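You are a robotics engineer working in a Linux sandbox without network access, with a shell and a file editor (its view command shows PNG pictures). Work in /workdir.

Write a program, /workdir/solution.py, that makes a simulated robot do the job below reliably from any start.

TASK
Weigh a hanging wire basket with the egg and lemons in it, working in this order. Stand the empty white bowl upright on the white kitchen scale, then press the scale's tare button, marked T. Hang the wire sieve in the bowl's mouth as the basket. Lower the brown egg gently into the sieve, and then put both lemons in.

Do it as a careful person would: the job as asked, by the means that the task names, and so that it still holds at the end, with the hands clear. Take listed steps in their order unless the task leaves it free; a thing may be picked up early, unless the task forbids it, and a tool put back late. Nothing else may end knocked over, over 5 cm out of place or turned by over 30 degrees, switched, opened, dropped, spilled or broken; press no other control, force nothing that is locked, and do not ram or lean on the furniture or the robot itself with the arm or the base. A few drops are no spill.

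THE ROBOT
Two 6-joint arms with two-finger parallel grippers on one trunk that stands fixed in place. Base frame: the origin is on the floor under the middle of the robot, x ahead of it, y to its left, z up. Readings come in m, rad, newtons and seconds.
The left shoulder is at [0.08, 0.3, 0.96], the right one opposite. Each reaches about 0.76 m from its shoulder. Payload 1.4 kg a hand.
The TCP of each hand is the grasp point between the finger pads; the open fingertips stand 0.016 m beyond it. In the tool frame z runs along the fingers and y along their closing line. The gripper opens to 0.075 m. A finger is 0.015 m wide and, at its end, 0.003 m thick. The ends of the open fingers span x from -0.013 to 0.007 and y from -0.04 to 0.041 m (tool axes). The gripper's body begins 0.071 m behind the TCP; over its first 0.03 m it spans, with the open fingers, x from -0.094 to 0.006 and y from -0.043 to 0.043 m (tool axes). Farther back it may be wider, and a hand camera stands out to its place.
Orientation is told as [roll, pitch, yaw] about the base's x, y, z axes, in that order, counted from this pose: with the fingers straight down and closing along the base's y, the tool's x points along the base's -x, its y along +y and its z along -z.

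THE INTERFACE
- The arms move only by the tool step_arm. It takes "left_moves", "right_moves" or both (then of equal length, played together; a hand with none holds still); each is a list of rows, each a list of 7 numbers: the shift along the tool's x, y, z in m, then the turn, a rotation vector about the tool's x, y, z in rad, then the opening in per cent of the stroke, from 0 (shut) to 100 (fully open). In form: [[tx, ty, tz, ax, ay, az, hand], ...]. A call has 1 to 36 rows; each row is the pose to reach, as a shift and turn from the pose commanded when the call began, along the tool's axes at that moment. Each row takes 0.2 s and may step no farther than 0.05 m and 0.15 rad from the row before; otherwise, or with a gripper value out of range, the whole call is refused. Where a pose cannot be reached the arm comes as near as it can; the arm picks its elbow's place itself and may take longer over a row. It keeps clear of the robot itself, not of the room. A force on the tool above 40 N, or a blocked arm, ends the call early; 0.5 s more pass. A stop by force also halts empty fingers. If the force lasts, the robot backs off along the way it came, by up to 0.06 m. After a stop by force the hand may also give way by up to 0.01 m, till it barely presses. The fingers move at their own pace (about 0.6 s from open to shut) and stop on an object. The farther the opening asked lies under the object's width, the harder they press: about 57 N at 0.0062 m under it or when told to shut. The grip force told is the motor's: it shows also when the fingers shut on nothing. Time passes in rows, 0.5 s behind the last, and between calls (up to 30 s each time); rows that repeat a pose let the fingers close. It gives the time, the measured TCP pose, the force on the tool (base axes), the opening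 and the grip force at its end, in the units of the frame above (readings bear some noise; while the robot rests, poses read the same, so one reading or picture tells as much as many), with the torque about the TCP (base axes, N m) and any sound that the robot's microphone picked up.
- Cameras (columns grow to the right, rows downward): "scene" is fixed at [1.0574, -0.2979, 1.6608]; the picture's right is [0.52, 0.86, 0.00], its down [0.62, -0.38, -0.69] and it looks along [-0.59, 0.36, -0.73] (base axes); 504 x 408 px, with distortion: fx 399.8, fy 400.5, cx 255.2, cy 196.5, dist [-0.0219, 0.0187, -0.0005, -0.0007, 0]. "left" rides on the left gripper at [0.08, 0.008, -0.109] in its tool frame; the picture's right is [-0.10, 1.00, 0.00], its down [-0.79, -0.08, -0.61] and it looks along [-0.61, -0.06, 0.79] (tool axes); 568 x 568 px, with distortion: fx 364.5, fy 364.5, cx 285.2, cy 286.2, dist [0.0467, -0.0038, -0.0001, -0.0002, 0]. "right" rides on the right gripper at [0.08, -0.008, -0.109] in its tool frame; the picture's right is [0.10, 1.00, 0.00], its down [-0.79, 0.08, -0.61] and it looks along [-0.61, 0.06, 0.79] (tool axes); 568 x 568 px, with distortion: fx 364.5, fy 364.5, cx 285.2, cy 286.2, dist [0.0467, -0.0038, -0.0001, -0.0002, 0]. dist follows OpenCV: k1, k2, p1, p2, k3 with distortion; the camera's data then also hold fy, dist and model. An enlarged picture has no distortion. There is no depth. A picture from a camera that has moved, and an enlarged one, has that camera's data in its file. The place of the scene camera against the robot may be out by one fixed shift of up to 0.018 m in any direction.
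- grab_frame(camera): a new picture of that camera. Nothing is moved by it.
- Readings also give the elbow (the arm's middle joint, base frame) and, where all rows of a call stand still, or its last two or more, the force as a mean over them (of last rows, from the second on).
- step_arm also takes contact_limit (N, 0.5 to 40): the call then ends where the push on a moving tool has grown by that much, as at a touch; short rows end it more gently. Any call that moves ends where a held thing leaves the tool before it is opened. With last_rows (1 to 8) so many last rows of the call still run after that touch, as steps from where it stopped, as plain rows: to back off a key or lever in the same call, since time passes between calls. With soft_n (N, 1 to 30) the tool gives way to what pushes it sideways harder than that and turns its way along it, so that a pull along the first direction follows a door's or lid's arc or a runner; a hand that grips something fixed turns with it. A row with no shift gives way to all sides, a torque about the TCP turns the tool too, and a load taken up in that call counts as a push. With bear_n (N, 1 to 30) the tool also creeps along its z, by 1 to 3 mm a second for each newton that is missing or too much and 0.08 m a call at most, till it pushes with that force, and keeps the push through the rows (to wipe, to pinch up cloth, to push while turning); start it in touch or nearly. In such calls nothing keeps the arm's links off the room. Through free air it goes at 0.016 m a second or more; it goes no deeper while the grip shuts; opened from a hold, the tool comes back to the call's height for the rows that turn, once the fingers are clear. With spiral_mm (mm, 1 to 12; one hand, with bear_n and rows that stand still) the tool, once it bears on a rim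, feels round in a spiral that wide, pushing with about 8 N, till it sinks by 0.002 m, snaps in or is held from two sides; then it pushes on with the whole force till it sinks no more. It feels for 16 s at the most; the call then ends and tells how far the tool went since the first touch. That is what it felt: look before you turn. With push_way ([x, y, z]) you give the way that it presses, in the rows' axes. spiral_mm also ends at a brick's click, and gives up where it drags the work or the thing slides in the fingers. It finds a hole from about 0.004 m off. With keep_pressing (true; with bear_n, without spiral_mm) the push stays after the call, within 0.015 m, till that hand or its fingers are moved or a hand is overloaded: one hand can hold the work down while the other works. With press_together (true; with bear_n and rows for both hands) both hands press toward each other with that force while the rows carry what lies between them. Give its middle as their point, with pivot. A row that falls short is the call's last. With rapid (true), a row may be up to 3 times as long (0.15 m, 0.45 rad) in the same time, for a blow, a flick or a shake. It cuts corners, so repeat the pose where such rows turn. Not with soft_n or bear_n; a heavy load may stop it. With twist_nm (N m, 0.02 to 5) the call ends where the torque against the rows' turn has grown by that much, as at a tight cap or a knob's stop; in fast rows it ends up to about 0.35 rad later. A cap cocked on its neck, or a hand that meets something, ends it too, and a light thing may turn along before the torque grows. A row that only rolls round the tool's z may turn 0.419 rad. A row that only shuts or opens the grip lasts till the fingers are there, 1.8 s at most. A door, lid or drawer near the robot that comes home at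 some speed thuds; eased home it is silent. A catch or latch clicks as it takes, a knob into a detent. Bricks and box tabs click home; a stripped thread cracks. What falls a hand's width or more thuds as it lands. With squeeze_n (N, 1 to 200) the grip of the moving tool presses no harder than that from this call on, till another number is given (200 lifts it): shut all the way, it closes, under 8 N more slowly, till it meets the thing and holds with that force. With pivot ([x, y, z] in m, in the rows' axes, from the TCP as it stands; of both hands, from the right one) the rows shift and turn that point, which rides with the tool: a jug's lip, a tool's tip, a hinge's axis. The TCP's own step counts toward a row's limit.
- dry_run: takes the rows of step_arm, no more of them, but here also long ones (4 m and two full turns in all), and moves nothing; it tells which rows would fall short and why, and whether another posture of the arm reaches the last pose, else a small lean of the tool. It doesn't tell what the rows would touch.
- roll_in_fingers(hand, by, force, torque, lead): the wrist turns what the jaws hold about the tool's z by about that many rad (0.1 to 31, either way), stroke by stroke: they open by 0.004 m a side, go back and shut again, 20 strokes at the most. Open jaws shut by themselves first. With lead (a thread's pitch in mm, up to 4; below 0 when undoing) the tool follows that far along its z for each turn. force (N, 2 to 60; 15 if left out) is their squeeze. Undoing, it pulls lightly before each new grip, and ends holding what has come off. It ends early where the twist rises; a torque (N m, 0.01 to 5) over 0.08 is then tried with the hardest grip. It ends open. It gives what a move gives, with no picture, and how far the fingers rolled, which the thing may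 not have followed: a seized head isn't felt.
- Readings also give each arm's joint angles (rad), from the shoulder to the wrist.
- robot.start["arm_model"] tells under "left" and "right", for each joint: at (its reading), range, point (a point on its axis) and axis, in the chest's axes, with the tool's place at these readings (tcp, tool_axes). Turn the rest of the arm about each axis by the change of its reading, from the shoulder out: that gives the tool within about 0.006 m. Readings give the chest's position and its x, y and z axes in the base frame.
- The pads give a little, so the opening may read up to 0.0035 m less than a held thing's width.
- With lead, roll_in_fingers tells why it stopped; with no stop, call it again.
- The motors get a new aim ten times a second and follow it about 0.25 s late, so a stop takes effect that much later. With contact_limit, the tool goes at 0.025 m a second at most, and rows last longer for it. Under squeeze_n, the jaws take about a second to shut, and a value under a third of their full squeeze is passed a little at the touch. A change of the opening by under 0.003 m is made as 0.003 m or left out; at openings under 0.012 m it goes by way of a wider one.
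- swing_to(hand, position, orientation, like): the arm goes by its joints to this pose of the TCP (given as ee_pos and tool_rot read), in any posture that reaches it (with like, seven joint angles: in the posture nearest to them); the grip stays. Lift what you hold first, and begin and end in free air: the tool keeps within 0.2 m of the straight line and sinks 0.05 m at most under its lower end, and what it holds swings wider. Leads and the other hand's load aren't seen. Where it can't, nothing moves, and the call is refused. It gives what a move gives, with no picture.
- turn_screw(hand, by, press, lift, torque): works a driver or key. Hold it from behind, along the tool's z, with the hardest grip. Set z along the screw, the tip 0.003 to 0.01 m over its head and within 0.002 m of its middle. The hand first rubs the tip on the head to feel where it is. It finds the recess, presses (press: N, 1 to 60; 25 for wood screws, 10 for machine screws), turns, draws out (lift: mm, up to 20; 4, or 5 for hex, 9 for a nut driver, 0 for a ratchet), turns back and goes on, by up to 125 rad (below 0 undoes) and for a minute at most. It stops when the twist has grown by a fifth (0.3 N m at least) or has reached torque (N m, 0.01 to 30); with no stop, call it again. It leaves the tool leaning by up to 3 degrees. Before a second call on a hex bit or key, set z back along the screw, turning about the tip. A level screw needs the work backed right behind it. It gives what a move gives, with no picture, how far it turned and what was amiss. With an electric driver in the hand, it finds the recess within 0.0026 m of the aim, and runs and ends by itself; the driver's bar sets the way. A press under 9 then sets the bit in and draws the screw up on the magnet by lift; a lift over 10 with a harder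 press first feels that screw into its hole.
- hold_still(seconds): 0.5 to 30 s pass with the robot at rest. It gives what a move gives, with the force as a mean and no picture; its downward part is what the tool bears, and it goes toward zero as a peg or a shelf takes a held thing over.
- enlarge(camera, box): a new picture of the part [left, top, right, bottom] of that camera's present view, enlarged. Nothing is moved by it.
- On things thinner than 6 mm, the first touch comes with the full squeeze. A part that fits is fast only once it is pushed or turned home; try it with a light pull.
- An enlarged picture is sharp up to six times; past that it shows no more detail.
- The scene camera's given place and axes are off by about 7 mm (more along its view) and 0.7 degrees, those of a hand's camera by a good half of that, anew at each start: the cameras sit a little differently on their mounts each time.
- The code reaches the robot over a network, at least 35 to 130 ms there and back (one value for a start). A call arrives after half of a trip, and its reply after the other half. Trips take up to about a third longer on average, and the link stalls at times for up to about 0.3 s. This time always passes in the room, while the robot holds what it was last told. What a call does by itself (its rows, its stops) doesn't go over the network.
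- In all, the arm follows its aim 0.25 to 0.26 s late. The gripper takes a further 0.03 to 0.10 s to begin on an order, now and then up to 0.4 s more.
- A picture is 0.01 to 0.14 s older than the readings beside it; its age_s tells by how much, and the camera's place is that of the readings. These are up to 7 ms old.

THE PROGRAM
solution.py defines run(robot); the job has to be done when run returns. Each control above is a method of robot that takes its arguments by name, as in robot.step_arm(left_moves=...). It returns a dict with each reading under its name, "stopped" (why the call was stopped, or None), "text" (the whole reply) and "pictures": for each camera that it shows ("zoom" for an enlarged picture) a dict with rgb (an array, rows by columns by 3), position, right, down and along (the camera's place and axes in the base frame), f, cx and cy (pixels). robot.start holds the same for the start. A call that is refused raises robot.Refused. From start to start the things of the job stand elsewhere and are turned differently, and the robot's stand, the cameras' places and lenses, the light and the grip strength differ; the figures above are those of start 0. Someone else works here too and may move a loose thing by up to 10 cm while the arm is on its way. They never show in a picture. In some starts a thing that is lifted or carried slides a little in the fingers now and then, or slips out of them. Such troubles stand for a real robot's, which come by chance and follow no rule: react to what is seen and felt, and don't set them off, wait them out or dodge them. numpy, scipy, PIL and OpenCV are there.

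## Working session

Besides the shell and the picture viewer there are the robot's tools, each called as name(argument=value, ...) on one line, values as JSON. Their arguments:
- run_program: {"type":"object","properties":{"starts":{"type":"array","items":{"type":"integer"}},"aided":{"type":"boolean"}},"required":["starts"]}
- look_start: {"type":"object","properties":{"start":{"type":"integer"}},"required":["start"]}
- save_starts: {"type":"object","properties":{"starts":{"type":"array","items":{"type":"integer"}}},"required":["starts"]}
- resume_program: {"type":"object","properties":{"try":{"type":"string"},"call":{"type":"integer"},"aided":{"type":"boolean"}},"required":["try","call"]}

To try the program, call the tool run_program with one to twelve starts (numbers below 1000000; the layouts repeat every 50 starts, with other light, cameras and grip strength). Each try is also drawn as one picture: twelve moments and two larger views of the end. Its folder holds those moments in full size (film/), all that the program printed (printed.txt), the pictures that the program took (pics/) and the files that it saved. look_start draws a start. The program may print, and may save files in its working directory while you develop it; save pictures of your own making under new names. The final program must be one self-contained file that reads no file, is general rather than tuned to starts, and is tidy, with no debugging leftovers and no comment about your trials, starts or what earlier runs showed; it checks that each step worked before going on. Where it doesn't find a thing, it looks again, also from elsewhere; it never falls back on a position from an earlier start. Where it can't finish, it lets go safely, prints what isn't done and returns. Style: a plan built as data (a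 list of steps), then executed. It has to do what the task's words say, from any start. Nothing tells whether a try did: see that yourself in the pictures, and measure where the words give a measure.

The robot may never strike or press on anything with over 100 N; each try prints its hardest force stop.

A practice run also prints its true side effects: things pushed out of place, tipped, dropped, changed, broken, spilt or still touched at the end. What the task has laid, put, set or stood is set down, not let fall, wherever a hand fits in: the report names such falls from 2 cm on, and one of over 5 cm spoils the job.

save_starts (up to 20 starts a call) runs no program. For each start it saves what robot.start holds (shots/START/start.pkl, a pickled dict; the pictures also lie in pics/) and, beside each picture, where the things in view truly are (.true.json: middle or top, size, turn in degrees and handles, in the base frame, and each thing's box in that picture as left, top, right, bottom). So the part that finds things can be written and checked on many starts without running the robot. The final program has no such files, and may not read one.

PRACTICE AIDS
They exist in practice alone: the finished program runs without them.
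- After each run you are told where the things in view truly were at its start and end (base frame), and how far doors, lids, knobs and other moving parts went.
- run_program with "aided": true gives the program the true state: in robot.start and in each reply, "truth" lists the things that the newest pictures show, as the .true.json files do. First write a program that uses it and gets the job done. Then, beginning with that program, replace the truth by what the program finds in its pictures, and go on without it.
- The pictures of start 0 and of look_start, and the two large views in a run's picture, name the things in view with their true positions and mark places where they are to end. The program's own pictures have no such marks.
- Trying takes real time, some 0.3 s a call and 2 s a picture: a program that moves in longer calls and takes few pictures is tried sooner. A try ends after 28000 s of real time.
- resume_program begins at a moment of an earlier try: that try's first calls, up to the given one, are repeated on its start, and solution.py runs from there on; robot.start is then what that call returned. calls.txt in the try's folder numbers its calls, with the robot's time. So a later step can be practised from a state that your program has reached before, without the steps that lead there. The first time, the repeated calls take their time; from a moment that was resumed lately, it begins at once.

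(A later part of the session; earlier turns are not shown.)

```bash
cd /workdir && cat src/e_eyes.py src/f_planner.py
```

```text
# ---------------------------------------------------------------- looking

class Eyes:
    """Takes pictures and keeps the world's estimate in line with them."""

    def __init__(self, robot, world):
        self.robot, self.world, self.whites = robot, world, {}
        self.overview = View("scene", robot.start["pictures"]["scene"], np.ones(3))
        self.known_to_scene = set()             # a repeat of these from the fixed camera tells nothing new
        for side in SIDES:
            view = View(side, robot.start["pictures"][side], np.ones(3))
            fingers = trace(view, Fingers(world.openings[side]), world.expect(view, None)[0],
                            world.doubt(view, None), reach=30)
            if fingers.match > Fingers.fair:
                world.learn(fingers, None)

    def view(self, source, picture):
        """A picture made ready: the colour cast taken out and the robot masked."""
        world = self.world
        view = View(source, picture, self.whites.get(source, np.ones(3)))
        to_camera = inverse(world.camera(view))
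        for side in SIDES:
            parts = [place(world.tool(side), part) for part in hand_parts(world.openings[side])]
            for part in parts[:3] if side == source else parts + link_parts(side, world.joints(side)):
                points = place(to_camera, part)
                view.hide(points, int((0.002 if side == source else 0.006) * picture["f"] / norm(points.mean(0))))
        if source in self.whites:
            return view
        self.whites[source] = white_of(view, world.camera(view))
        return self.view(source, picture)

    def take(self, source):
        picture = self.robot.grab_frame(camera=source)["pictures"][source]
        if source in SIDES:
            self.world.note_tool(source, camera_pose(picture) @ inverse(self.world.mounts[source]))
        return self.view(source, picture)

    def close_up(self, name, size):
        """The scene camera's enlarged view of a thing's place; None if that is hidden or out of sight."""
        shape, whole = THINGS[name], np.array(self.overview.hidden.shape[::-1])
        relative = inverse(self.world.camera(self.overview)) @ self.world.pose(name)
        around = place(relative, np.r_[ring(size / 2, shape.height), ring(size / 4, shape.height)])
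        if self.view("scene", self.overview.picture).shows(self.overview.pixels(around)).mean() < 0.15:
            return None
        point = around.mean(0)
        half = whole * np.clip(size * self.overview.picture["f"] / point[2] / whole[1], 0.085, 0.5)
        middle = np.clip(self.overview.pixels(point), half, whole - half)
        box = [int(edge) for edge in (*(middle - half), *(middle + half))]
        return self.view("scene", self.robot.enlarge(camera="scene", box=box)["pictures"]["zoom"])

    def blocked(self, name, camera, points):
        """Which points of a thing, given in a camera's frame, lie behind another thing or before its twin."""
        hidden = np.zeros(len(points), bool)
        for other in self.world.poses.keys() - {name}:
            nearer = np.arange(-0.1 if THINGS[other] is THINGS[name] else 0.008, 0.25, 0.005)[:, None, None]
            rays = points * (1 - np.minimum(nearer / norm(points, axis=1, keepdims=True), 1))
            hidden |= THINGS[other].distance(place(inverse(self.world.pose(other)) @ camera, rays)).min(0) < 0.002
        return hidden

    def fit(self, view, name, guess, covariance, reach):
        """Trace a thing from a guess that is right within reach. A wrong colour counts as no match."""
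        shape, camera = THINGS[name], self.world.camera(view)
        relative = inverse(camera) @ guess
        sighting = trace(view, shape, relative, covariance, min(reach * view.picture["f"] / norm(relative[:3, 3]), 40),
                         lambda points: self.blocked(name, camera, points))
        patch = place(sighting.relative, shape.patch)
        pixels = view.pixels(patch)
        column, row = np.int32(pixels[view.shows(pixels) & ~self.blocked(name, camera, patch)]).T
        if len(row) and not shape.colour_fits(np.median(view.colour[row, column], axis=0)):
            sighting.match = 0.0
        if not len(row) and isinstance(shape, Fruit):
            sighting.shown = 0.0
        sighting.guess = guess
        return sighting

    def play(self, view, spread):
        """The covariance in a camera's frame of a pose that has this spread in the base frame."""
        turn = both(self.world.camera(view))
        return turn.T @ np.diag(np.minimum(spread, spread_of(0.008, 0.015, 0.3, 0.3)) ** 2) @ turn

    def is_taken(self, name, pose):
        """Whether another thing is known to be at this pose."""
        return any(norm((self.world.pose(other) - pose)[:3, 3]) < 0.035 and THINGS[other].height == THINGS[name].height
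                   for other in self.world.poses if other != name)

    def is_steep(self, view, name, pose, share=1.0):
        """Whether a view looks down on a thing enough to tell from its outline where it stands."""
        eye = (inverse(pose) @ self.world.camera(view))[:3, 3]
        return eye[2] - THINGS[name].height > share * THINGS[name].steep * np.hypot(*eye[:2])

    def candidates(self, view, name, guess, span):
        """Poses to try for a thing. A held one can only have turned about the closing line or sunk in the fingers."""
        shape, holder = THINGS[name], self.world.holders.get(name)
        if holder:
            tool = self.world.tool(holder)
            turned = tool @ spin(Y, np.arange(-42, 43, 6) * DEG) @ inverse(tool) @ guess
            return np.r_[turned, moved(turned, -0.01 * UP)]
        stances = [guess]
        if guess[2, 3] < COUNTER + 0.02:
            stances += [shift(*guess[:2, 3], COUNTER) @ leaning for leaning in shape.leanings]
        poses = np.concatenate([scan(view, self.world.camera(view), shape, pose, span, 6) for pose in stances])
        share = 0.65 if view.source == "scene" else 1.0
        return [pose for pose in poses if self.is_steep(view, name, pose, share) and not self.is_taken(name, pose)]

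    def search(self, view, name, guess, span, spread):
        """Sightings of a thing within span of a guess, down to faint ones, the best first."""
        shape, covariance = THINGS[name], self.play(view, np.maximum(spread, spread_of(0, 0.012, 2 * DEG, 0)))
        sightings = [self.fit(view, name, pose, covariance, 0.006) for pose in self.candidates(view, name, guess, span)]
        kept = [sighting for sighting in sightings if sighting.shown > shape.telling and sighting.match > shape.faint]
        return sorted(kept, key=lambda sighting: -sighting.match - 0.2 * sighting.shown)

    def put(self, name, pose, spread, holder=None):
        self.world.put(name, pose, spread, holder)
        self.known_to_scene.discard(name)

    def accept(self, name, sighting):
        """Learn from a sighting. One that doesn't agree with the estimate means that the thing has moved."""
        world = self.world
        if world.surprise(sighting, name) > 5:
            self.put(name, sighting.guess, world.spreads[name], world.holders[name])
        if sighting.view.source != "scene" or name not in self.known_to_scene:
            world.learn(sighting, name)
        if sighting.view.source == "scene":
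            self.known_to_scene.add(name)

    def refit(self, view, name):
        """Trace a thing from where it is thought to be; None if too little of it shows."""
        pose, doubt = self.world.pose(name), self.world.doubt(view, name)
        play = self.play(view, np.minimum(self.world.spreads[name], spread_of(0.002, 0.002, 0.03, 0.03)))
        best = self.fit(view, name, pose, doubt + play, 0.004)
        if best.match < 0.9 and best.shown > 0:
            reach = np.clip(2.5 * np.sqrt(doubt[0, 0] + doubt[1, 1]), 0.009, 0.03)
            wide = self.fit(view, name, pose, doubt + play, reach)
            best = wide if wide.match > best.match else best
        return best if best.shown > 0.85 * THINGS[name].telling else None

    def glance(self, name, view):
        """Whether a view plainly shows a thing where it was; if so, learn from it."""
        sighting = self.refit(view, name)
        plain = bool(sighting) and sighting.match > THINGS[name].sure and self.world.surprise(sighting, name) < 4
        if plain:
            self.accept(name, sighting)
        return plain

    def look(self, name, hand_view=None):
        """Bring a thing up to date with a hand's picture and the scene camera.

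        Gives the share of its outline that the better view bears out, or None if its place is hidden.
        """
        world, shape, pose = self.world, THINGS[name], self.world.pose(name)
        if hand_view and self.is_steep(hand_view, name, pose) and name in self.known_to_scene:
            if self.glance(name, hand_view):
                return 1.0
        views = list(filter(None, (self.close_up(name, 1.15 * shape.size), hand_view)))
        sightings = list(filter(None, (self.refit(view, name) for view in views)))
        best = max((sighting.match for sighting in sightings), default=None)
        steep = [sighting for sighting in sightings if self.is_steep(sighting.view, name, pose)]
        trusted = max((sighting.match for sighting in steep), default=best)
        if sightings and trusted < shape.sure:
            span = np.minimum(2 * world.spreads[name][:2], 0.13)
            wider = self.close_up(name, shape.size + span[0])
            for view in filter(None, (wider, not world.holders[name] and hand_view)):
                other = next(iter(self.search(view, name, pose, span, world.spreads[name])), None)
                if other and other.match > max(trusted + 0.1, shape.fair):
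                    self.accept(name, other)
                    views, best = [view for view in views if view.source != other.view.source], other.match
                    break
        for view in views:
            sighting = self.refit(view, name)
            if sighting and sighting.match > max(shape.fair, (best or 0) - 0.25):
                self.accept(name, sighting)
        return best

    def digits(self, view):
        """How many digits the scale's display shows in a view; None if it can't be made out."""
        sighting = self.refit(view, "scale")
        if not sighting or sighting.match < SCALE.fair:
            return None
        field = block((-0.009, -0.028, 0), (0.009, 0.028, 0), (37, 113, 1))
        points = place(sighting.relative @ SCALE.display, field)
        pixels = view.pixels(points)
        if not view.shows(pixels).all() or self.blocked("scale", self.world.camera(view), points[::20]).any():
            return None
        grey = sample(view.channels["grey"], pixels).reshape(113, 37)
        ink = np.percentile(grey, 85, axis=1) - np.percentile(grey, 5, axis=1)
        inked = np.flatnonzero(ink > max(0.5 * np.percentile(ink, 90), 0.15))
        return round((np.ptp(inked) * 0.0005 - 0.02) / 0.0105) if len(inked) else None


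# ---------------------------------------------------------------- planning

FAULT = 1000                                    # the cost of a pose that is out of reach or collides
CLUTTER = COUNTER + 0.13                        # other things may stand this high, away from the known ones


def lack(value, wanted, unit):
    """The cost of a value that falls short."""
    return (np.maximum(wanted - value, 0) / unit) ** 2


def best_of(cost, ranges, rounds=16, count=160, first=None):
    """The values within ranges that cost least, and their cost, by differential evolution."""
    random, (low, high) = np.random.default_rng(0), np.transpose(ranges)
    trials = random.uniform(low, high, (5 * count, len(low)))
    if first is not None:
        trials[0] = first
    kept, costs = trials[:0], np.zeros(0)
    for _ in range(rounds):
        kept, costs = np.r_[kept, trials], np.r_[costs, cost(*trials.T)]
        order = np.argsort(costs)[:count // 8]
        kept, costs = kept[order], costs[order]
        one, two, three = kept[random.integers(len(kept), size=(3, count))]
        jitter = random.normal(size=one.shape) * (high - low) * random.choice((0.003, 0.02, 0.1), (count, 1))
        trials = np.clip(one + 0.6 * (two - three) + jitter * (random.random(one.shape) < 0.5), low, high)
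    return kept[0], costs[0]


def between(start, end, share):
    """A pose part of the way from one to another nearby."""
    pose = start + share * (end - start)
    pose[..., :3, :3] /= norm(pose[..., :3, :3], axis=-2, keepdims=True)
    return pose


def heading_to(side, point):
    return np.arctan2(*(point - arm_base(side))[1::-1])


def drawn_back(tool, length):
    return tool @ shift(z=-length)


class Room:
    """The obstacles as they stand now, as one arm has to mind them."""

    def __init__(self, world, side):
        self.side, self.offset = side, world.offset(side)
        self.poses = {name: world.pose(name) for name in world.poses if not world.holders[name]}
        self.open_ground = [(pose @ shift(along), radius)
                            for name, pose in (*self.poses.items(), *world.origins.items())
                            for along, radius in THINGS[name].free]

    def clearances(self, pose, body, without=()):
        """How far a body at each of these poses is from the worktop's clutter, and from each thing."""
        points, radii = place(np.float32(pose), np.float32(body[:, :3])), np.float32(body[:, 3])

        def aside(thing):
            return np.hypot(points[..., 0] - np.float32(thing[0, 3]), points[..., 1] - np.float32(thing[1, 3]))

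        outside = np.full(points.shape[:-1], np.inf)
        for middle, radius in self.open_ground:
            outside = np.minimum(outside, aside(middle) - radius)
        gaps = [points[..., 2] - np.interp(outside, (0, 0.04), (COUNTER, CLUTTER))]
        for name, thing in self.poses.items():
            if name not in without:
                close = aside(thing) < THINGS[name].size * 1.4 + 0.06
                gaps.append(np.full(close.shape, 0.1))
                gaps[-1][close] = THINGS[name].distance(place(np.float32(inverse(thing)), points[close]))
        return np.array([(distances - radii).min(-1) for distances in gaps])

    def clearance(self, pose, body, without=()):
        return self.clearances(pose, body, without).min(0)

    def crowding(self, pose, body, wanted=0.012, without=()):
        clear = self.clearance(pose, body, without)
        return lack(clear, wanted, 0.004) + lack(clear, 0.005, 0.0015) + FAULT * (clear < 0.001) * (1 - 50 * clear)

    def strain(self, pose):
        """The cost of reaching these tool poses."""
        joints, stretch = joints_for(self.side, pose)
        joints = joints - self.offset
        spare = np.minimum(joints - JOINT_LOW, JOINT_HIGH - joints)[..., (0, 1, 3, 4, 5)].min(-1)
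        beyond = np.maximum(0.005 - stretch, 0) * 50 + np.maximum(0.04 - spare, 0) * 5
        return lack(stretch, 0.025, 0.01) + lack(spare, 0.2, 0.1) + FAULT * (beyond > 0) * (1 + beyond)

    def path(self, start, end, hand, load=None):
        """Joint angles on a way that arches over whatever is between. A load is (pose in the tool, shape)."""
        share, tested = np.linspace(0, 1, 41)[:, None], np.r_[1, 2:39:2, 39]
        arch, skew = np.sin(np.pi * share), np.sin(2 * np.pi * share)

        def ways(*bends):
            bends = np.transpose(bends)[..., None, :]
            return start + share * (end - start) + arch * bends[..., :6] + skew * bends[..., 6:]

        def clearances(tools):
            clear = self.clearances(tools, hand)
            return np.concatenate([clear, self.clearances(tools @ load[0], load[1].body)]) if load else clear

        ends = tool_at(self.side, np.array([start, end]))
        first, last = clearances(ends).T[:, :, None, None]
        run = share[tested, 0] * norm(gap(*ends) * spread_of(1, 1, 0.15, 0.15))

        def margin(slope, most):
            """Each clearance may begin and end as small as it is at the way's ends."""
            return np.minimum(np.minimum(first + slope * run, last + slope * run[::-1]), most)

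        def cost(*bends):
            joints = ways(*bends)[..., tested, :]
            tools = tool_at(self.side, joints)
            clear = clearances(tools)
            total = (lack(clear, margin(0.4, 0.04), 0.006) + FAULT * (clear < margin(0.1, 0.014) - 0.004)).sum(0)
            total += lack(np.minimum(joints - JOINT_LOW, JOINT_HIGH - joints).min(-1), 0.05, 0.01)
            total += lack(joints[..., 2], 0.3, 0.05) + lack(tools[..., 0, 3], 0.2, 0.02)
            if load and not isinstance(load[1], Fruit):
                total += lack(-tilt_of(tools @ load[0]), -20 * DEG, 5 * DEG)
            return total.sum(-1) + 10 * np.square(bends).sum(0)

        bends = np.zeros(12)
        if cost(*bends[:, None]) > 0.5:
            bends, price = best_of(cost, [(-0.7, 0.7)] * 6 + [(-0.25, 0.25)] * 6, 18, 64, first=bends)
            if price > FAULT:
                raise Setback("no free way for the arm")
        return ways(*bends)

    def viewpoint(self, point, rolls):
        """A tool pose, high above everything, from which the hand's camera looks down on a point."""
        hand = hand_body(STROKE)

        def tool(turn, tilt, roll, far):
            aim = pointing(heading_to(self.side, point) + turn, tilt) @ spin(Z, roll)
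            return shift(*point) @ aim @ shift(0.36 * far - 0.08, 0, 0.11 - far)

        def cost(turn, tilt, roll, far):
            pose = tool(turn, tilt, roll, far)
            lowest = place(pose, hand[:, :3])[..., 2].min(-1)
            slant = np.pi - tilt_of(pose @ spin(Y, -0.35))
            return (self.strain(pose) + self.crowding(pose, hand, 0.04) + lack(lowest, CLUTTER + 0.02, 0.005)
                    + (far / 0.2) ** 2 + 6 * slant ** 2 + 2 * turn ** 2)

        return tool(*best_of(cost, [(-0.6, 0.6), (0, 1.3), rolls, (0.28, 0.5)], 8, 80)[0])


Grasp = namedtuple("Grasp", "tool price values")
Delivery = namedtuple("Delivery", "over down price values")


class Handling:
    """How a kind of thing is gripped, and how it is brought onto its support.

    grasp and delivery turn batches of values, taken from their ranges, into tool poses and a cost.
    """
    perch, rise = 0.0, 0.03
    unloading = 0.6                             # the share of the arm's sag that is taken back before letting go

    def hover(self, grasp):
        """Where the hand stops to look before it goes in."""
        return moved(drawn_back(grasp, 0.07), self.perch * UP)

    def corrected(self, down, goal, held):
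        """The set-down pose that brings a thing to its goal as it sits in the fingers now."""
        return goal @ inverse(held) if self.keeps_stance else moved(down, (goal - down @ held)[:3, 3])

    def taking(self, room, name, values):
        pose = room.poses[name]
        grasp, cost = self.grasp(pose, *values)
        hand, hover = hand_body(self.opening), self.hover(grasp)
        cost = cost + room.strain(grasp) + room.strain(hover) + room.strain(moved(grasp, self.rise * UP))
        cost += (norm(grasp[..., :3, 3] - arm_base(room.side), axis=-1) / 0.22) ** 2
        cost += room.crowding(grasp, hand, 0.008) + room.crowding(drawn_back(grasp, 0.02), hand, 0.008)
        return grasp, cost + room.crowding(hover, hand)

    def giving(self, room, name, held, values):
        over, down, cost = self.delivery(room, name, held, *values)
        hand = hand_body(self.released(name))
        cost = cost + room.strain(over) + room.strain(down)
        for tool in (over, between(over, down, 0.5), down):
            cost += room.crowding(tool, hand, without=[name])
        return over, down, cost

    def plan_grasp(self, room, name, earlier=None):
        """The best grasp from which the thing can also be set down; if there is an earlier one, like that."""
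        count = len(self.grasp_ranges)

        def cost(*values):
            grasp, total = self.taking(room, name, values[:count])
            if earlier:
                total += 2 * norm(grasp - earlier.tool, axis=(-1, -2))
            if self.keeps_stance:
                total += self.giving(room, name, inverse(grasp) @ room.poses[name], values[count:])[2]
            return total

        ranges = self.grasp_ranges + self.delivery_ranges * self.keeps_stance
        values, price = best_of(cost, ranges, first=earlier and earlier.values)
        grasp = self.grasp(room.poses[name], *values[:count])[0]
        if not self.keeps_stance and not earlier and price < FAULT:
            price += self.plan_delivery(room, name, inverse(grasp) @ room.poses[name]).price
        return Grasp(grasp, price, values)

    def plan_delivery(self, room, name, held, earlier=None):
        """The tool's best poses over the support and at the set-down; if there are earlier ones, like those."""
        def cost(*values):
            over, _, total = self.giving(room, name, held, values)
            return total + 3 * norm(over - earlier.over, axis=(-1, -2)) if earlier else total

        rounds = 5 * len(self.delivery_ranges) + 3
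        values = best_of(cost, self.delivery_ranges, rounds, first=earlier and earlier.values)[0]
        return Delivery(*self.giving(room, name, held, values), values)

    def is_seated(self, poses, name):
        """Whether the thing rests on its support as it should."""
        offset = (poses[name] - self.seat(poses))[:3, 3]
        across, up, tilt = self.tolerances
        return norm(offset[:2]) < across and abs(offset[2]) < up and tilt_of(poses[name]) <= tilt


class BowlHandling(Handling):
    """The bowl is pinched by its rim and stood on the scale's pan; on a distant scale, a little toward the robot."""
    support, keeps_stance = "scale", True
    opening, squeeze, widths, perch = 0.044, 200, (0.002, 0.017), 0.07
    tolerances, landing = (0.036, 0.007, 6 * DEG), spread_of(0.1, 0.001, 0.5 * DEG, BOWL.turn)
    grasp_ranges = [(-np.pi, np.pi), (-0.3, 1.1), (-1, 1)]
    delivery_ranges = [(-np.pi, np.pi), (-0.016, 0.016), (-0.012, 0.012), (-0.15, 0.15)]

    def released(self, name):
        return 0.03

    def seat(self, poses):
        return poses["scale"] @ SCALE.pan

    def grasp(self, pose, around, tilt, way):
        wall = pose @ spin(Z, around) @ shift(0.0698, 0, 0.054) @ spin(Y, 14 * DEG)
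        return wall @ pointing(np.sign(way) * np.pi / 2, tilt), 2 * tilt ** 2

    def delivery(self, room, name, held, turn, x, y, lean):
        level = self.seat(room.poses) @ shift(x, y, 0.032 * np.abs(lean)) @ spin(Z, turn)
        goal = level @ moved(inverse(held), -inverse(held)[..., :3, 3]) @ spin(Y, lean) @ moved(held, -held[..., :3, 3])
        down = goal @ inverse(held)
        cost = (x ** 2 + y ** 2) / 0.008 ** 2 + lack(0.55 - goal[..., 0, 3], 0, 0.014) + (lean / 0.015) ** 2
        cost += room.crowding(moved(goal, 0.005 * UP), BOWL.body, without=[name, "scale"])
        return moved(down, 0.02 * UP), down, cost


class SieveHandling(Handling):
    """The sieve is pinched across its handle and hung in the bowl's mouth."""
    support, keeps_stance = "bowl", True
    opening, squeeze, widths = 0.052, 200, (0.012, 0.034)
    tolerances, landing = (0.025, 0.015, 18 * DEG), spread_of(0.06, 0.005, 6 * DEG, SIEVE.turn)
    grasp_ranges = [(-0.2, -0.125), (-0.3, 1.1)]
    delivery_ranges = [(-np.pi, np.pi), (-0.2, 0.05), (-0.45, 0.0)]
    hanging = 0.036                             # the height of its bottom over the bowl's foot
    swivel = 0.072                              # and of the point about which it turns there, over its bottom

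    def released(self, name):
        return 0.05

    def seat(self, poses):
        return moved(poses["bowl"], self.hanging * UP)

    def grasp(self, pose, along, tilt):
        grasp = pose @ shift(along, 0, SIEVE.height) @ pointing(0, tilt) @ shift(0.004, 0, 0.002)
        return grasp, ((along + 0.14) / 0.02) ** 2 + (tilt - 0.5) ** 2 * 4

    def delivery(self, room, name, held, turn, lean, more_lean):
        pivot = shift(*self.seat(room.poses)[:3, 3]) @ shift(z=self.swivel) @ spin(Z, turn)
        goal, raised = (pivot @ spin(Y, angle) @ shift(z=-self.swivel) for angle in (lean, lean + more_lean))
        cost = 6 * turn ** 2 + (lean / 0.03) ** 2 + (more_lean / 0.2) ** 2
        for other, pose in room.poses.items():
            if isinstance(THINGS[other], Fruit):
                above = shift(*pose[:2, 3], self.seat(room.poses)[2, 3] + SIEVE.height)
                cost = cost + lack(SIEVE.distance((inverse(goal) @ above)[..., :3, 3]), 0.08, 0.02)
        return moved(raised, 0.11 * UP) @ inverse(held), goal @ inverse(held), cost


class FruitHandling(Handling):
    """An egg or a lemon is gripped across its width, and let go low in the basket, leaving room for the next."""
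    support, keeps_stance = "sieve", False
    opening, unloading = STROKE, 0.3
    tolerances, landing = (0.07, 0.06, np.pi), spread_of(0.03, 0.006, 20 * DEG, Fruit.turn)
    grasp_ranges = [(-1, 1), (-0.3, 0.3), (-0.7, 0.7), (-0.9, 1.1), (-0.003, 0.008)]
    delivery_ranges = [(-0.05, 0.05), (-0.05, 0.05), (0.022, 0.12), (-0.7, 0.7), (0.1, 1.25), (-0.8, 0.8),
                       (-0.01, 0.07), (-0.1, 0.45)]

    def __init__(self, shape, squeeze, care=500, sparing=0.0):
        self.shape, self.squeeze = shape, squeeze
        self.care = care                        # the cost of each metre of height at which it is let go
        self.sparing = sparing                  # the height that it may give for each metre off the basket's middle
        self.widths = (2 * shape.radius - 0.011, 2 * shape.radius + 0.009)

    def released(self, name):
        return 2 * self.shape.radius + 0.008

    def seat(self, poses):
        return poses["sieve"] @ shift(z=self.shape.radius + 0.008)

    def grasp(self, pose, way, skew, bank, tilt, depth):
        axis = shift(*pose[:3, 3]) @ spin(Z, yaw_of(pose) + np.pi * (way < 0) + skew)
        grasp = axis @ spin(X, bank) @ pointing(0, tilt) @ shift(0.005 - 0.3 * depth, 0, -depth)
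        return grasp, (skew / 0.1) ** 2 + (bank / 0.3) ** 2 + 4 * (tilt - 0.35) ** 2 + ((depth + 0.003) / 0.008) ** 2

    def delivery(self, room, name, held, x, y, z, turn, tilt, roll, back, more_tilt):
        sieve = room.poses["sieve"]
        heading = heading_to(room.side, sieve[:3, 3]) + turn
        middle, grip = (sieve @ shift(x, y, z))[..., :3, 3], spin(Z, roll) @ shift(*-held[:3, 3])
        down = moved(pointing(heading, tilt) @ grip, middle)
        high = np.maximum(sieve[2, 3] + SIEVE.height + self.shape.size + 0.005 - middle[..., 2], 0.03)
        way = np.stack([-back * np.cos(heading), -back * np.sin(heading), high], -1)
        over = moved(pointing(heading, tilt + more_tilt) @ grip, middle + way)
        cost = self.care * (z - self.sparing * np.hypot(x, y)) + lack(-z, -0.07, 0.005) + 2 * more_tilt ** 2 + roll ** 2
        for share, wanted in ((0, 0.015), (0.25, 0.012), (0.5, 0.008), (0.75, 0.004), (1, 0.002)):
            clear = room.clearance(between(over, down, share) @ held, self.shape.body, [name])
            cost = cost + lack(clear, wanted, wanted / 3)
        return over, down, cost


HANDLING = {"bowl": BowlHandling(), "sieve": SieveHandling(),
            "egg": FruitHandling(EGG, squeeze=12, care=1500, sparing=0.3),
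            "first lemon": FruitHandling(LEMON, squeeze=25), "second lemon": FruitHandling(LEMON, squeeze=25)}


def plan_press(room):
    """The pose of the shut hand with its lowest corner on the tare button, and its cost."""
    button, hand = (room.poses["scale"] @ SCALE.button)[:3, 3], hand_body(0)

    def tool(turn, tilt):
        return shift(*button) @ pointing(heading_to(room.side, button) + turn, tilt) @ shift(-0.005, 0, -0.016)

    def cost(turn, tilt):
        pose = tool(turn, tilt)
        return (room.strain(moved(pose, 0.02 * UP)) + room.strain(drawn_back(pose, 0.07)) + turn ** 2 + 3 * tilt ** 2
                + room.crowding(moved(pose, 0.012 * UP), hand) + room.crowding(pose, hand, without=["scale"])
                + room.crowding(drawn_back(pose, 0.07), hand_body(STROKE)))

    values, price = best_of(cost, [(-0.8, 0.8), (0.2, 1.0)], 8, 80)
    return Grasp(tool(*values), price, values)
```

```bash
cd /workdir && cat src/g_arm.py src/h_job.py
```

```text
# ---------------------------------------------------------------- moving

FREE, CARRYING, CLOSE = 0.04, 0.028, 0.012      # the longest step of a row


class Arm:
    """One arm. Each move is asked for as a step from where the arm has got to, so that its lag drops out."""

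    def __init__(self, robot, world, side):
        self.robot, self.world, self.side = robot, world, side
        self.opening = STROKE
        self.parked = False
        self.heard = ""                         # during the last call

    @property
    def tool(self):
        return self.world.tool(self.side)

    @property
    def load(self):
        """The name of what the hand holds."""
        return next((name for name, holder in self.world.holders.items() if holder == self.side), None)

    @property
    def is_free(self):
        """Whether the hand is empty, open and above everything."""
        return not self.load and self.opening == STROKE and self.tool[2, 3] > CLUTTER

    def play(self, steps, openings, **options):
        """One call of step_arm."""
        per_cent = np.clip(100 * openings / STROKE, 0, 100)
        rows = np.c_[steps[:, :3, 3], Rotation.from_matrix(steps[:, :3, :3]).as_rotvec(), per_cent]
        try:
            reply = self.robot.step_arm(**{self.side + "_moves": rows.tolist()}, **options)
        except self.robot.Refused as refusal:
            raise Setback(f"a move of the {self.side} arm was refused: {refusal}") from None
        self.world.note(reply)
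        self.opening, self.parked = openings[-1], False
        self.heard = str(reply.get("heard", ""))
        if reply["stopped"]:
            if "left the tool" in reply["stopped"]:
                self.world.forget(self.load)
            raise Setback(f"the {self.side} arm stopped: {reply['stopped']}")

    def follow(self, way, pace):
        """Go along a list of true joint angles, easing in and out."""
        way = way - self.world.offset(self.side)
        steps = np.diff(tool_at(self.side, way), axis=0)
        lengths = np.maximum(norm(steps[:, :3, 3], axis=1) / pace, norm(steps[:, :3, :3], axis=(1, 2)) / 0.19)
        run = np.r_[0, np.cumsum(lengths + 1e-9)]
        count = int(1.35 * run[-1]) + 1
        share = np.arange(count + 1) / count
        marks = run[-1] * (share - 0.33 * np.sin(2 * np.pi * share) / (2 * np.pi))
        tools = tool_at(self.side, np.transpose([np.interp(marks, run, column) for column in way.T]))
        for first in range(0, count, 36):
            steps = inverse(tools[first]) @ tools[first + 1:first + 37]
            self.play(steps, np.full(len(steps), self.opening))

    def slide(self, goal, pace=CLOSE):
        """Go straight to a pose."""
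        start = self.tool
        line = np.array([nudged(start, share * gap(goal, start)) for share in np.linspace(0, 1, 9)])
        self.follow(joints_for(self.side, line)[0], pace)

    def settle(self, goal, tolerance=0.0015, tries=4):
        """Go straight to a pose, and on until the readings agree with it."""
        for _ in range(tries):
            miss = gap(goal, self.tool)
            if norm(miss[:3]) < tolerance and norm(miss[3:]) < 10 * tolerance:
                break
            self.slide(goal)

    def travel(self, goal):
        """Go to a pose by a way that is clear of everything."""
        load = self.load and (self.world.poses[self.load], THINGS[self.load])
        way = Room(self.world, self.side).path(self.world.joints(self.side), joints_for(self.side, goal)[0],
                                               hand_body(self.world.openings[self.side]), load)
        self.follow(way, CARRYING if load else FREE)

    def set_fingers(self, opening, rows=3, **options):
        openings = np.r_[np.linspace(self.opening, opening, rows + 1)[1:], opening]
        self.play(np.tile(np.eye(4), (rows + 1, 1, 1)), openings, **options)

    def rise(self, height):
        """Lift the hand until no part of it is below a height, drawing it in or leaning it as the arm needs."""
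        goal = moved(self.tool, UP * max(height - place(self.tool, hand_body(STROKE)[:, :3])[:, 2].min(), 0))
        outward, sideways = spin(Z, heading_to(self.side, goal[:3, 3]))[:3, :2].T
        for _ in range(20):
            joints, stretch = joints_for(self.side, goal)
            cramped = joints[3] > JOINT_HIGH[3] - 0.12
            goal = nudged(goal, np.r_[-0.005 * outward * (stretch < 0.012), -2 * DEG * sideways * cramped])
        if not is_near(goal, self.tool, 0.003, 1):
            self.slide(goal, CARRYING)

    def park(self, eye, swings=(20, 45, 70, 95)):
        """Fold the arm up at the side, at the swing where it hides least of the worktop from an eye."""
        if self.parked:
            return
        middle, span = np.r_[WORK_MIDDLE, COUNTER], np.r_[WORK_SPAN, 0] * 0.8
        sights = eye + np.linspace(0, 1, 25)[:, None, None] * (block(middle - span, middle + span, (6, 9, 1)) - eye)

        def posture(swing):
            return np.array([swing * DEG * SIDES[self.side], -0.45, 1.55, 1.4, 0, 0])

        def hidden(swing):
            spots = np.array([frame[:3, 3] for frame in links(self.side, posture(swing))[1:]])
            spots = np.r_[spots, (spots[1:] + spots[:-1]) / 2]
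            return (norm(sights[:, :, None] - spots, axis=-1).min((0, 2)) < 0.09).sum() + swing / 30

        self.travel(tool_at(self.side, posture(min(swings, key=hidden))))
        self.parked = True


# ---------------------------------------------------------------- the job

IN_HAND = np.array([0.005, 0.002, 0.005, 3 * DEG, 7 * DEG, 3 * DEG])    # how a thing may shift in the fingers
ANY_ROLL = (-1.6, 1.6)


class Job:
    """The robot's skills for this job, and the tests of whether each part of it holds."""

    def __init__(self, robot):
        self.world = World(robot.start)
        self.eyes = Eyes(robot, self.world)
        self.arms = {side: Arm(robot, self.world, side) for side in SIDES}
        self.random = np.random.default_rng(0)
        self.calibrated = self.tared = self.finished = False
        self.grips = {}                         # the tool's pose at which each thing was picked up
        self.sags = {}                          # how each thing's weight bent the arm, in the thing's frame

    # ---- knowing where things are

    def park(self, but=None):
        for side, arm in self.arms.items():
            if side != but and not arm.load:
                arm.park(self.eyes.overview.told[:3, 3])

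    def view_from_above(self, point, side=None, rolls=ANY_ROLL):
        side = side or min(SIDES, key=lambda side: norm(point - arm_base(side)))
        self.park(but=side)
        self.arms[side].travel(Room(self.world, side).viewpoint(point, rolls))
        return self.eyes.take(side)

    def carried_by(self, support):
        return [name for name in HANDLING if HANDLING[name].support == support and self.is_placed(name)]

    def lose(self, name):
        """Give up the place of a thing and of all that rests on it."""
        for other in self.carried_by(name):
            self.lose(other)
        self.world.forget(name)

    def check(self, name, hand_view=None, may_be_hidden=True):
        """Look at a thing again. One that is missing has to be searched for."""
        match = self.eyes.look(name, hand_view)
        if not (may_be_hidden if match is None else match > THINGS[name].fair):
            self.lose(name)
            raise Setback(f"the {name} is not where it was")

    def review(self, *names):
        """With the arms out of the way, look again at these things and at all that still wait for their turn."""
        self.park()
        view = self.eyes.take("scene")
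        for name in THINGS:
            if (name in names or name in HANDLING and not self.is_placed(name)) and not self.eyes.glance(name, view):
                self.check(name)

    def places(self, name):
        """Where a thing may be, each as a guess, a span around it and the spread of such a pose."""
        shape = THINGS[name]
        standing = shift(*WORK_MIDDLE, COUNTER) @ shape.stance
        places = [(standing, WORK_SPAN, spread_of(0.1, shape.slack, shape.wobble, shape.turn))]
        if name in self.grips:
            fallen = spread_of(0.1, 0.015, 12 * DEG, shape.turn)
            places.append((moved(standing, 0.01 * UP), WORK_SPAN, fallen))
            if HANDLING[name].support in self.world.poses:
                places.append((HANDLING[name].seat(self.world.poses), (0.06, 0.06), fallen))
        return places

    def lookouts(self):
        """Views of the worktop: the scene camera's, then the hands' from several places, never twice the same."""
        self.park()
        yield self.eyes.take("scene")
        for spot in block((-0.45, -0.55, 0), (0.45, 0.55, 0), (2, 4, 1))[:, :2]:
            spot = WORK_MIDDLE + (spot + self.random.uniform(-0.15, 0.15, 2)) * WORK_SPAN
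            yield self.view_from_above(np.r_[spot, COUNTER])

    def hints(self, view, name, count=4):
        """The likeliest places of a thing in a view, each as a pose and its spread."""
        sightings = [(sighting, spread) for guess, span, spread in self.places(name)
                     for sighting in self.eyes.search(view, name, guess, span, spread)]
        hints = []
        for sighting, spread in sorted(sightings, key=lambda pair: -pair[0].match):
            if not any(is_near(sighting.guess, pose, 0.05, np.inf) for pose, _ in hints):
                hints.append((sighting.guess, spread))
        return hints[:count]

    def is_confirmed(self, name):
        """Follow up a hint with an enlarged picture and, if that leaves doubt, with a hand's."""
        shape, eyes = THINGS[name], self.eyes
        match = eyes.look(name)
        if match is not None and match < shape.faint + 0.15:
            return False
        if (match or 0) > shape.sure and eyes.is_steep(eyes.overview, name, self.world.pose(name)):
            return True
        view = self.view_from_above(self.world.pose(name)[:3, 3])
        match, sighting = eyes.look(name, view), eyes.refit(view, name)
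        return bool(sighting) and sighting.match > shape.fair and (match or 0) > shape.sure

    def find(self, name):
        for view in self.lookouts():
            for guess, spread in self.hints(view, name):
                self.eyes.put(name, guess, spread)
                if self.is_confirmed(name):
                    return
                self.world.forget(name)
        raise Setback(f"the {name} is nowhere to be seen")

    def survey(self):
        """Find what is missing. The first time, let each hand look at the scale to calibrate its arm."""
        for name in THINGS:
            if name not in self.world.poses:
                self.find(name)
                if name in self.grips:
                    for rolls in ((-1.6, -0.5), (0.5, 1.6)):
                        self.check(name, self.view_from_above(self.world.pose(name)[:3, 3], rolls=rolls))
        if not self.calibrated:
            for side in SIDES:
                for roll in (-1.1, 0, 1.1):
                    view = self.view_from_above(self.world.pose("scale")[:3, 3], side, (roll, roll))
                    self.check("scale", view)
                    for name in HANDLING:
                        self.eyes.glance(name, view)
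            self.calibrated = True

    def knows_all(self):
        return self.calibrated and len(self.world.poses) == len(THINGS)

    # ---- moving things

    def cheapest(self, plan):
        """The arm that can do something best, with its plan; the other one is parked."""
        plans = {side: plan(Room(self.world, side)) for side in SIDES}
        side = min(plans, key=lambda side: plans[side].price)
        if plans[side].price > FAULT:
            raise Setback("neither arm can get there")
        self.park(but=side)
        return self.arms[side], plans[side]

    def close_in(self, arm, name, holds):
        """Take the tool through poses given in a thing's frame, checking at each that the thing has stayed."""
        for hold, tolerance in holds:
            before = self.world.pose(name)
            arm.settle(before @ hold, tolerance)
            self.check(name, self.eyes.take(arm.side))
            if not is_near(before, self.world.pose(name), 0.012, 20 * DEG):
                raise Setback(f"the {name} has moved")

    def reach_for(self, name):
        """Put the open fingers of the better arm around a thing, following it if it is moved meanwhile."""
        world, handling = self.world, HANDLING[name]
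        arm, grasp = self.cheapest(lambda room: handling.plan_grasp(room, name))
        arm.set_fingers(handling.opening)
        for _ in range(4):
            arm.travel(handling.hover(grasp.tool))
            self.check(name, self.eyes.take(arm.side))
            grasp = handling.plan_grasp(Room(world, arm.side), name, grasp)
            if grasp.price < FAULT and is_near(handling.hover(grasp.tool), arm.tool, 0.02, 20 * DEG):
                hold = inverse(world.pose(name)) @ grasp.tool
                arm.settle(handling.hover(grasp.tool), 0.005, tries=1)
                self.close_in(arm, name, [(drawn_back(hold, 0.035), 0.003)])
                arm.slide(drawn_back(world.pose(name) @ hold, 0.012))
                self.close_in(arm, name, [(hold, 0.0015)])
                return arm
            if grasp.price > FAULT:
                break
        raise Setback(f"there is no free grip on the {name}")

    def pick_up(self, arm, name):
        world, handling = self.world, HANDLING[name]
        world.origins[name], self.grips[name], self.finished = world.pose(name), arm.tool, False
        arm.set_fingers(0, rows=8, squeeze_n=handling.squeeze)
        if not handling.widths[0] < world.openings[arm.side] < handling.widths[1]:
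            raise Setback(f"the fingers have missed the {name}")
        self.eyes.put(name, world.pose(name), IN_HAND, arm.side)
        self.tared &= name != "bowl"
        lifted = moved(arm.tool, handling.rise * UP)
        arm.slide(lifted)
        self.sags[name] = both(world.pose(name)).T @ gap(arm.tool, lifted)
        arm.settle(lifted, 0.004, tries=1)
        self.check_hold(arm)

    def check_hold(self, arm):
        """Make sure that a thing is still in the fingers, and measure how it sits there. Gives the hand's view."""
        name, view = arm.load, self.eyes.take(arm.side)
        if not HANDLING[name].widths[0] < self.world.openings[arm.side] < HANDLING[name].widths[1]:
            raise Setback(f"the {name} has slipped")
        self.eyes.put(name, self.world.pose(name), IN_HAND, arm.side)
        self.eyes.look(name, view)
        return view

    def carry(self, arm):
        """Bring a thing over its support, following that if it is moved meanwhile. Gives the delivery."""
        world, name, plan = self.world, arm.load, None
        handling = HANDLING[name]
        for _ in range(4):
            earlier, plan = plan, handling.plan_delivery(Room(world, arm.side), name, world.poses[name], plan)
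            if plan.price > FAULT:
                break
            if earlier and is_near(plan.over, arm.tool, 0.02, 15 * DEG):
                return plan
            arm.travel(plan.over)
            view = self.check_hold(arm)
            self.check(handling.support, view)
            for other in self.carried_by(handling.support):
                self.eyes.look(other, view)
        raise Setback(f"there is no free way to the {handling.support}")

    def lower(self, arm, over, down):
        """Bring a held thing down, minding how it sits in the fingers just before it lands."""
        name = arm.load
        goal = down @ self.world.poses[name]
        arm.settle(over, 0.004, tries=2)
        arm.slide(between(over, down, 0.7))
        self.check_hold(arm)
        arm.settle(moved(HANDLING[name].corrected(down, goal, self.world.poses[name]), 0.001 * UP), 0.002, tries=2)

    def let_go(self, arm, over):
        """Hand a thing's weight over to what is under it, open the fingers and draw the hand out."""
        name, pose = arm.load, self.world.pose(arm.load)
        handling = HANDLING[name]
        arm.slide(nudged(moved(arm.tool, -0.001 * UP), handling.unloading * both(pose) @ self.sags[name]))
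        self.eyes.put(name, pose, handling.landing)
        arm.opening = self.world.openings[arm.side]
        arm.set_fingers(handling.released(name), rows=6)
        arm.slide(drawn_back(arm.tool, 0.06) if handling.keeps_stance else over)
        arm.rise(CLUTTER + 0.02)
        arm.set_fingers(STROKE)

    def inspect(self, arm, name):
        """See from above where a thing has come to rest, and where it has pushed its neighbours."""
        world, handling = self.world, HANDLING[name]
        seat = handling.seat(world.poses)
        view = self.view_from_above(seat[:3, 3] + 0.02 * UP, arm.side)
        if not handling.keeps_stance:
            self.check(handling.support, view)
            self.eyes.put(name, moved(world.pose(name), UP * (seat - world.pose(name))[2, 3]), handling.landing)
        self.check(name, view, may_be_hidden=False)
        for other in self.carried_by(handling.support):
            if other != name:
                self.eyes.look(other, view)

    def put(self, name):
        """Move a thing onto its support, and see that it stays there."""
        self.review(HANDLING[name].support)
        if self.is_placed(name):
            return
        arm = self.reach_for(name)
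        self.pick_up(arm, name)
        plan = self.carry(arm)
        self.lower(arm, plan.over, plan.down)
        self.let_go(arm, plan.over)
        self.inspect(arm, name)

    def is_placed(self, name):
        resting = {other for other, holder in self.world.holders.items() if not holder}
        return {name, HANDLING[name].support} <= resting and HANDLING[name].is_seated(self.world.poses, name)

    # ---- the scale

    def tare(self):
        """Press the tare button until it clicks, and see that the display goes back to zero."""
        world, eyes = self.world, self.eyes
        self.review("scale", "bowl")
        if not self.is_placed("bowl"):
            return
        arm, press = self.cheapest(plan_press)
        hold = inverse(world.pose("scale")) @ press.tool
        arm.travel(drawn_back(press.tool, 0.07))
        arm.set_fingers(0, squeeze_n=20)
        self.close_in(arm, "scale", [(drawn_back(hold, 0.07), 0.01), (drawn_back(moved(hold, 0.02 * UP), 0.02), 0.004),
                                     (moved(hold, 0.02 * UP), 0.003)])
        ready = moved(world.pose("scale") @ hold, 0.006 * UP)
        arm.settle(ready)
        for depth in (0.01, *[0.005] * 8):
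            arm.slide(moved(arm.tool, -depth * UP))
            if "click" in arm.heard:
                break
        arm.settle(moved(ready, 0.02 * UP), 0.005, tries=3)
        arm.slide(drawn_back(arm.tool, 0.05))
        arm.set_fingers(STROKE)
        digits = eyes.digits(eyes.take(arm.side))
        arm.rise(CLUTTER + 0.02)
        if digits is None:
            digits = eyes.digits(self.view_from_above((world.pose("scale") @ SCALE.display)[:3, 3], arm.side, (0, 0)))
        if digits != 1:
            raise Setback("the display has not gone back to zero")
        self.tared = True

    def is_tared(self):
        return self.tared

    # ---- beginning, ending and getting out of trouble

    def clear_hand(self, arm):
        """Put back what a hand still holds, or else open it and draw it out from among the things."""
        world, name = self.world, arm.load
        if name and world.openings[arm.side] > 0.0015:
            down = HANDLING[name].corrected(self.grips[name], world.origins[name], world.poses[name])
            over = moved(down, HANDLING[name].rise * UP)
            arm.slide(moved(arm.tool, 0.02 * UP))
            arm.travel(over)
            arm.settle(down, 0.002, tries=2)
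            self.let_go(arm, over)
            world.forget(name)
        else:
            world.forget(name)
            arm.opening = world.openings[arm.side]
            arm.set_fingers(min(arm.opening + 0.02, STROKE))
            arm.slide(drawn_back(arm.tool, 0.04))
            arm.rise(CLUTTER + 0.02)
            arm.set_fingers(STROKE)

    def clear_hands(self):
        for arm in self.arms.values():
            if not arm.is_free:
                self.clear_hand(arm)

    def are_hands_free(self):
        return all(arm.is_free for arm in self.arms.values())

    def finish(self):
        self.review("sieve")
        self.finished = True

    def is_finished(self):
        return self.finished


Step = namedtuple("Step", "words tries do holds things")

PLAN = [
    Step("bring the empty hands above the things", 16, Job.clear_hands, Job.are_hands_free, ()),
    Step("find the things", 8, Job.survey, Job.knows_all, ()),
    Step("stand the bowl on the scale", 5, Job.put, Job.is_placed, ("bowl",)),
    Step("press the tare button", 5, Job.tare, Job.is_tared, ()),
    Step("hang the sieve in the bowl", 5, Job.put, Job.is_placed, ("sieve",)),
    Step("lower the egg into the sieve", 5, Job.put, Job.is_placed, ("egg",)),
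    Step("put the first lemon in", 5, Job.put, Job.is_placed, ("first lemon",)),
    Step("put the second lemon in", 5, Job.put, Job.is_placed, ("second lemon",)),
    Step("draw back and look the result over", 5, Job.finish, Job.is_finished, ()),
]


def run(robot):
    """Always do the first step of the plan that does not hold, until all hold or one has failed too often."""
    job, tried = Job(robot), Counter()
    while True:
        undone = [step for step in PLAN if not step.holds(job, *step.things)]
        if not undone or tried[undone[0]] == undone[0].tries:
            break
        step = undone[0]
        tried[step] += 1
        print(step.words)
        try:
            step.do(job, *step.things)
        except Setback as setback:
            print("setback:", setback)
    with suppress(Setback):
        job.clear_hands()
        job.park()
    print("not done: " + "; ".join(step.words for step in undone) if undone else "all done")
```

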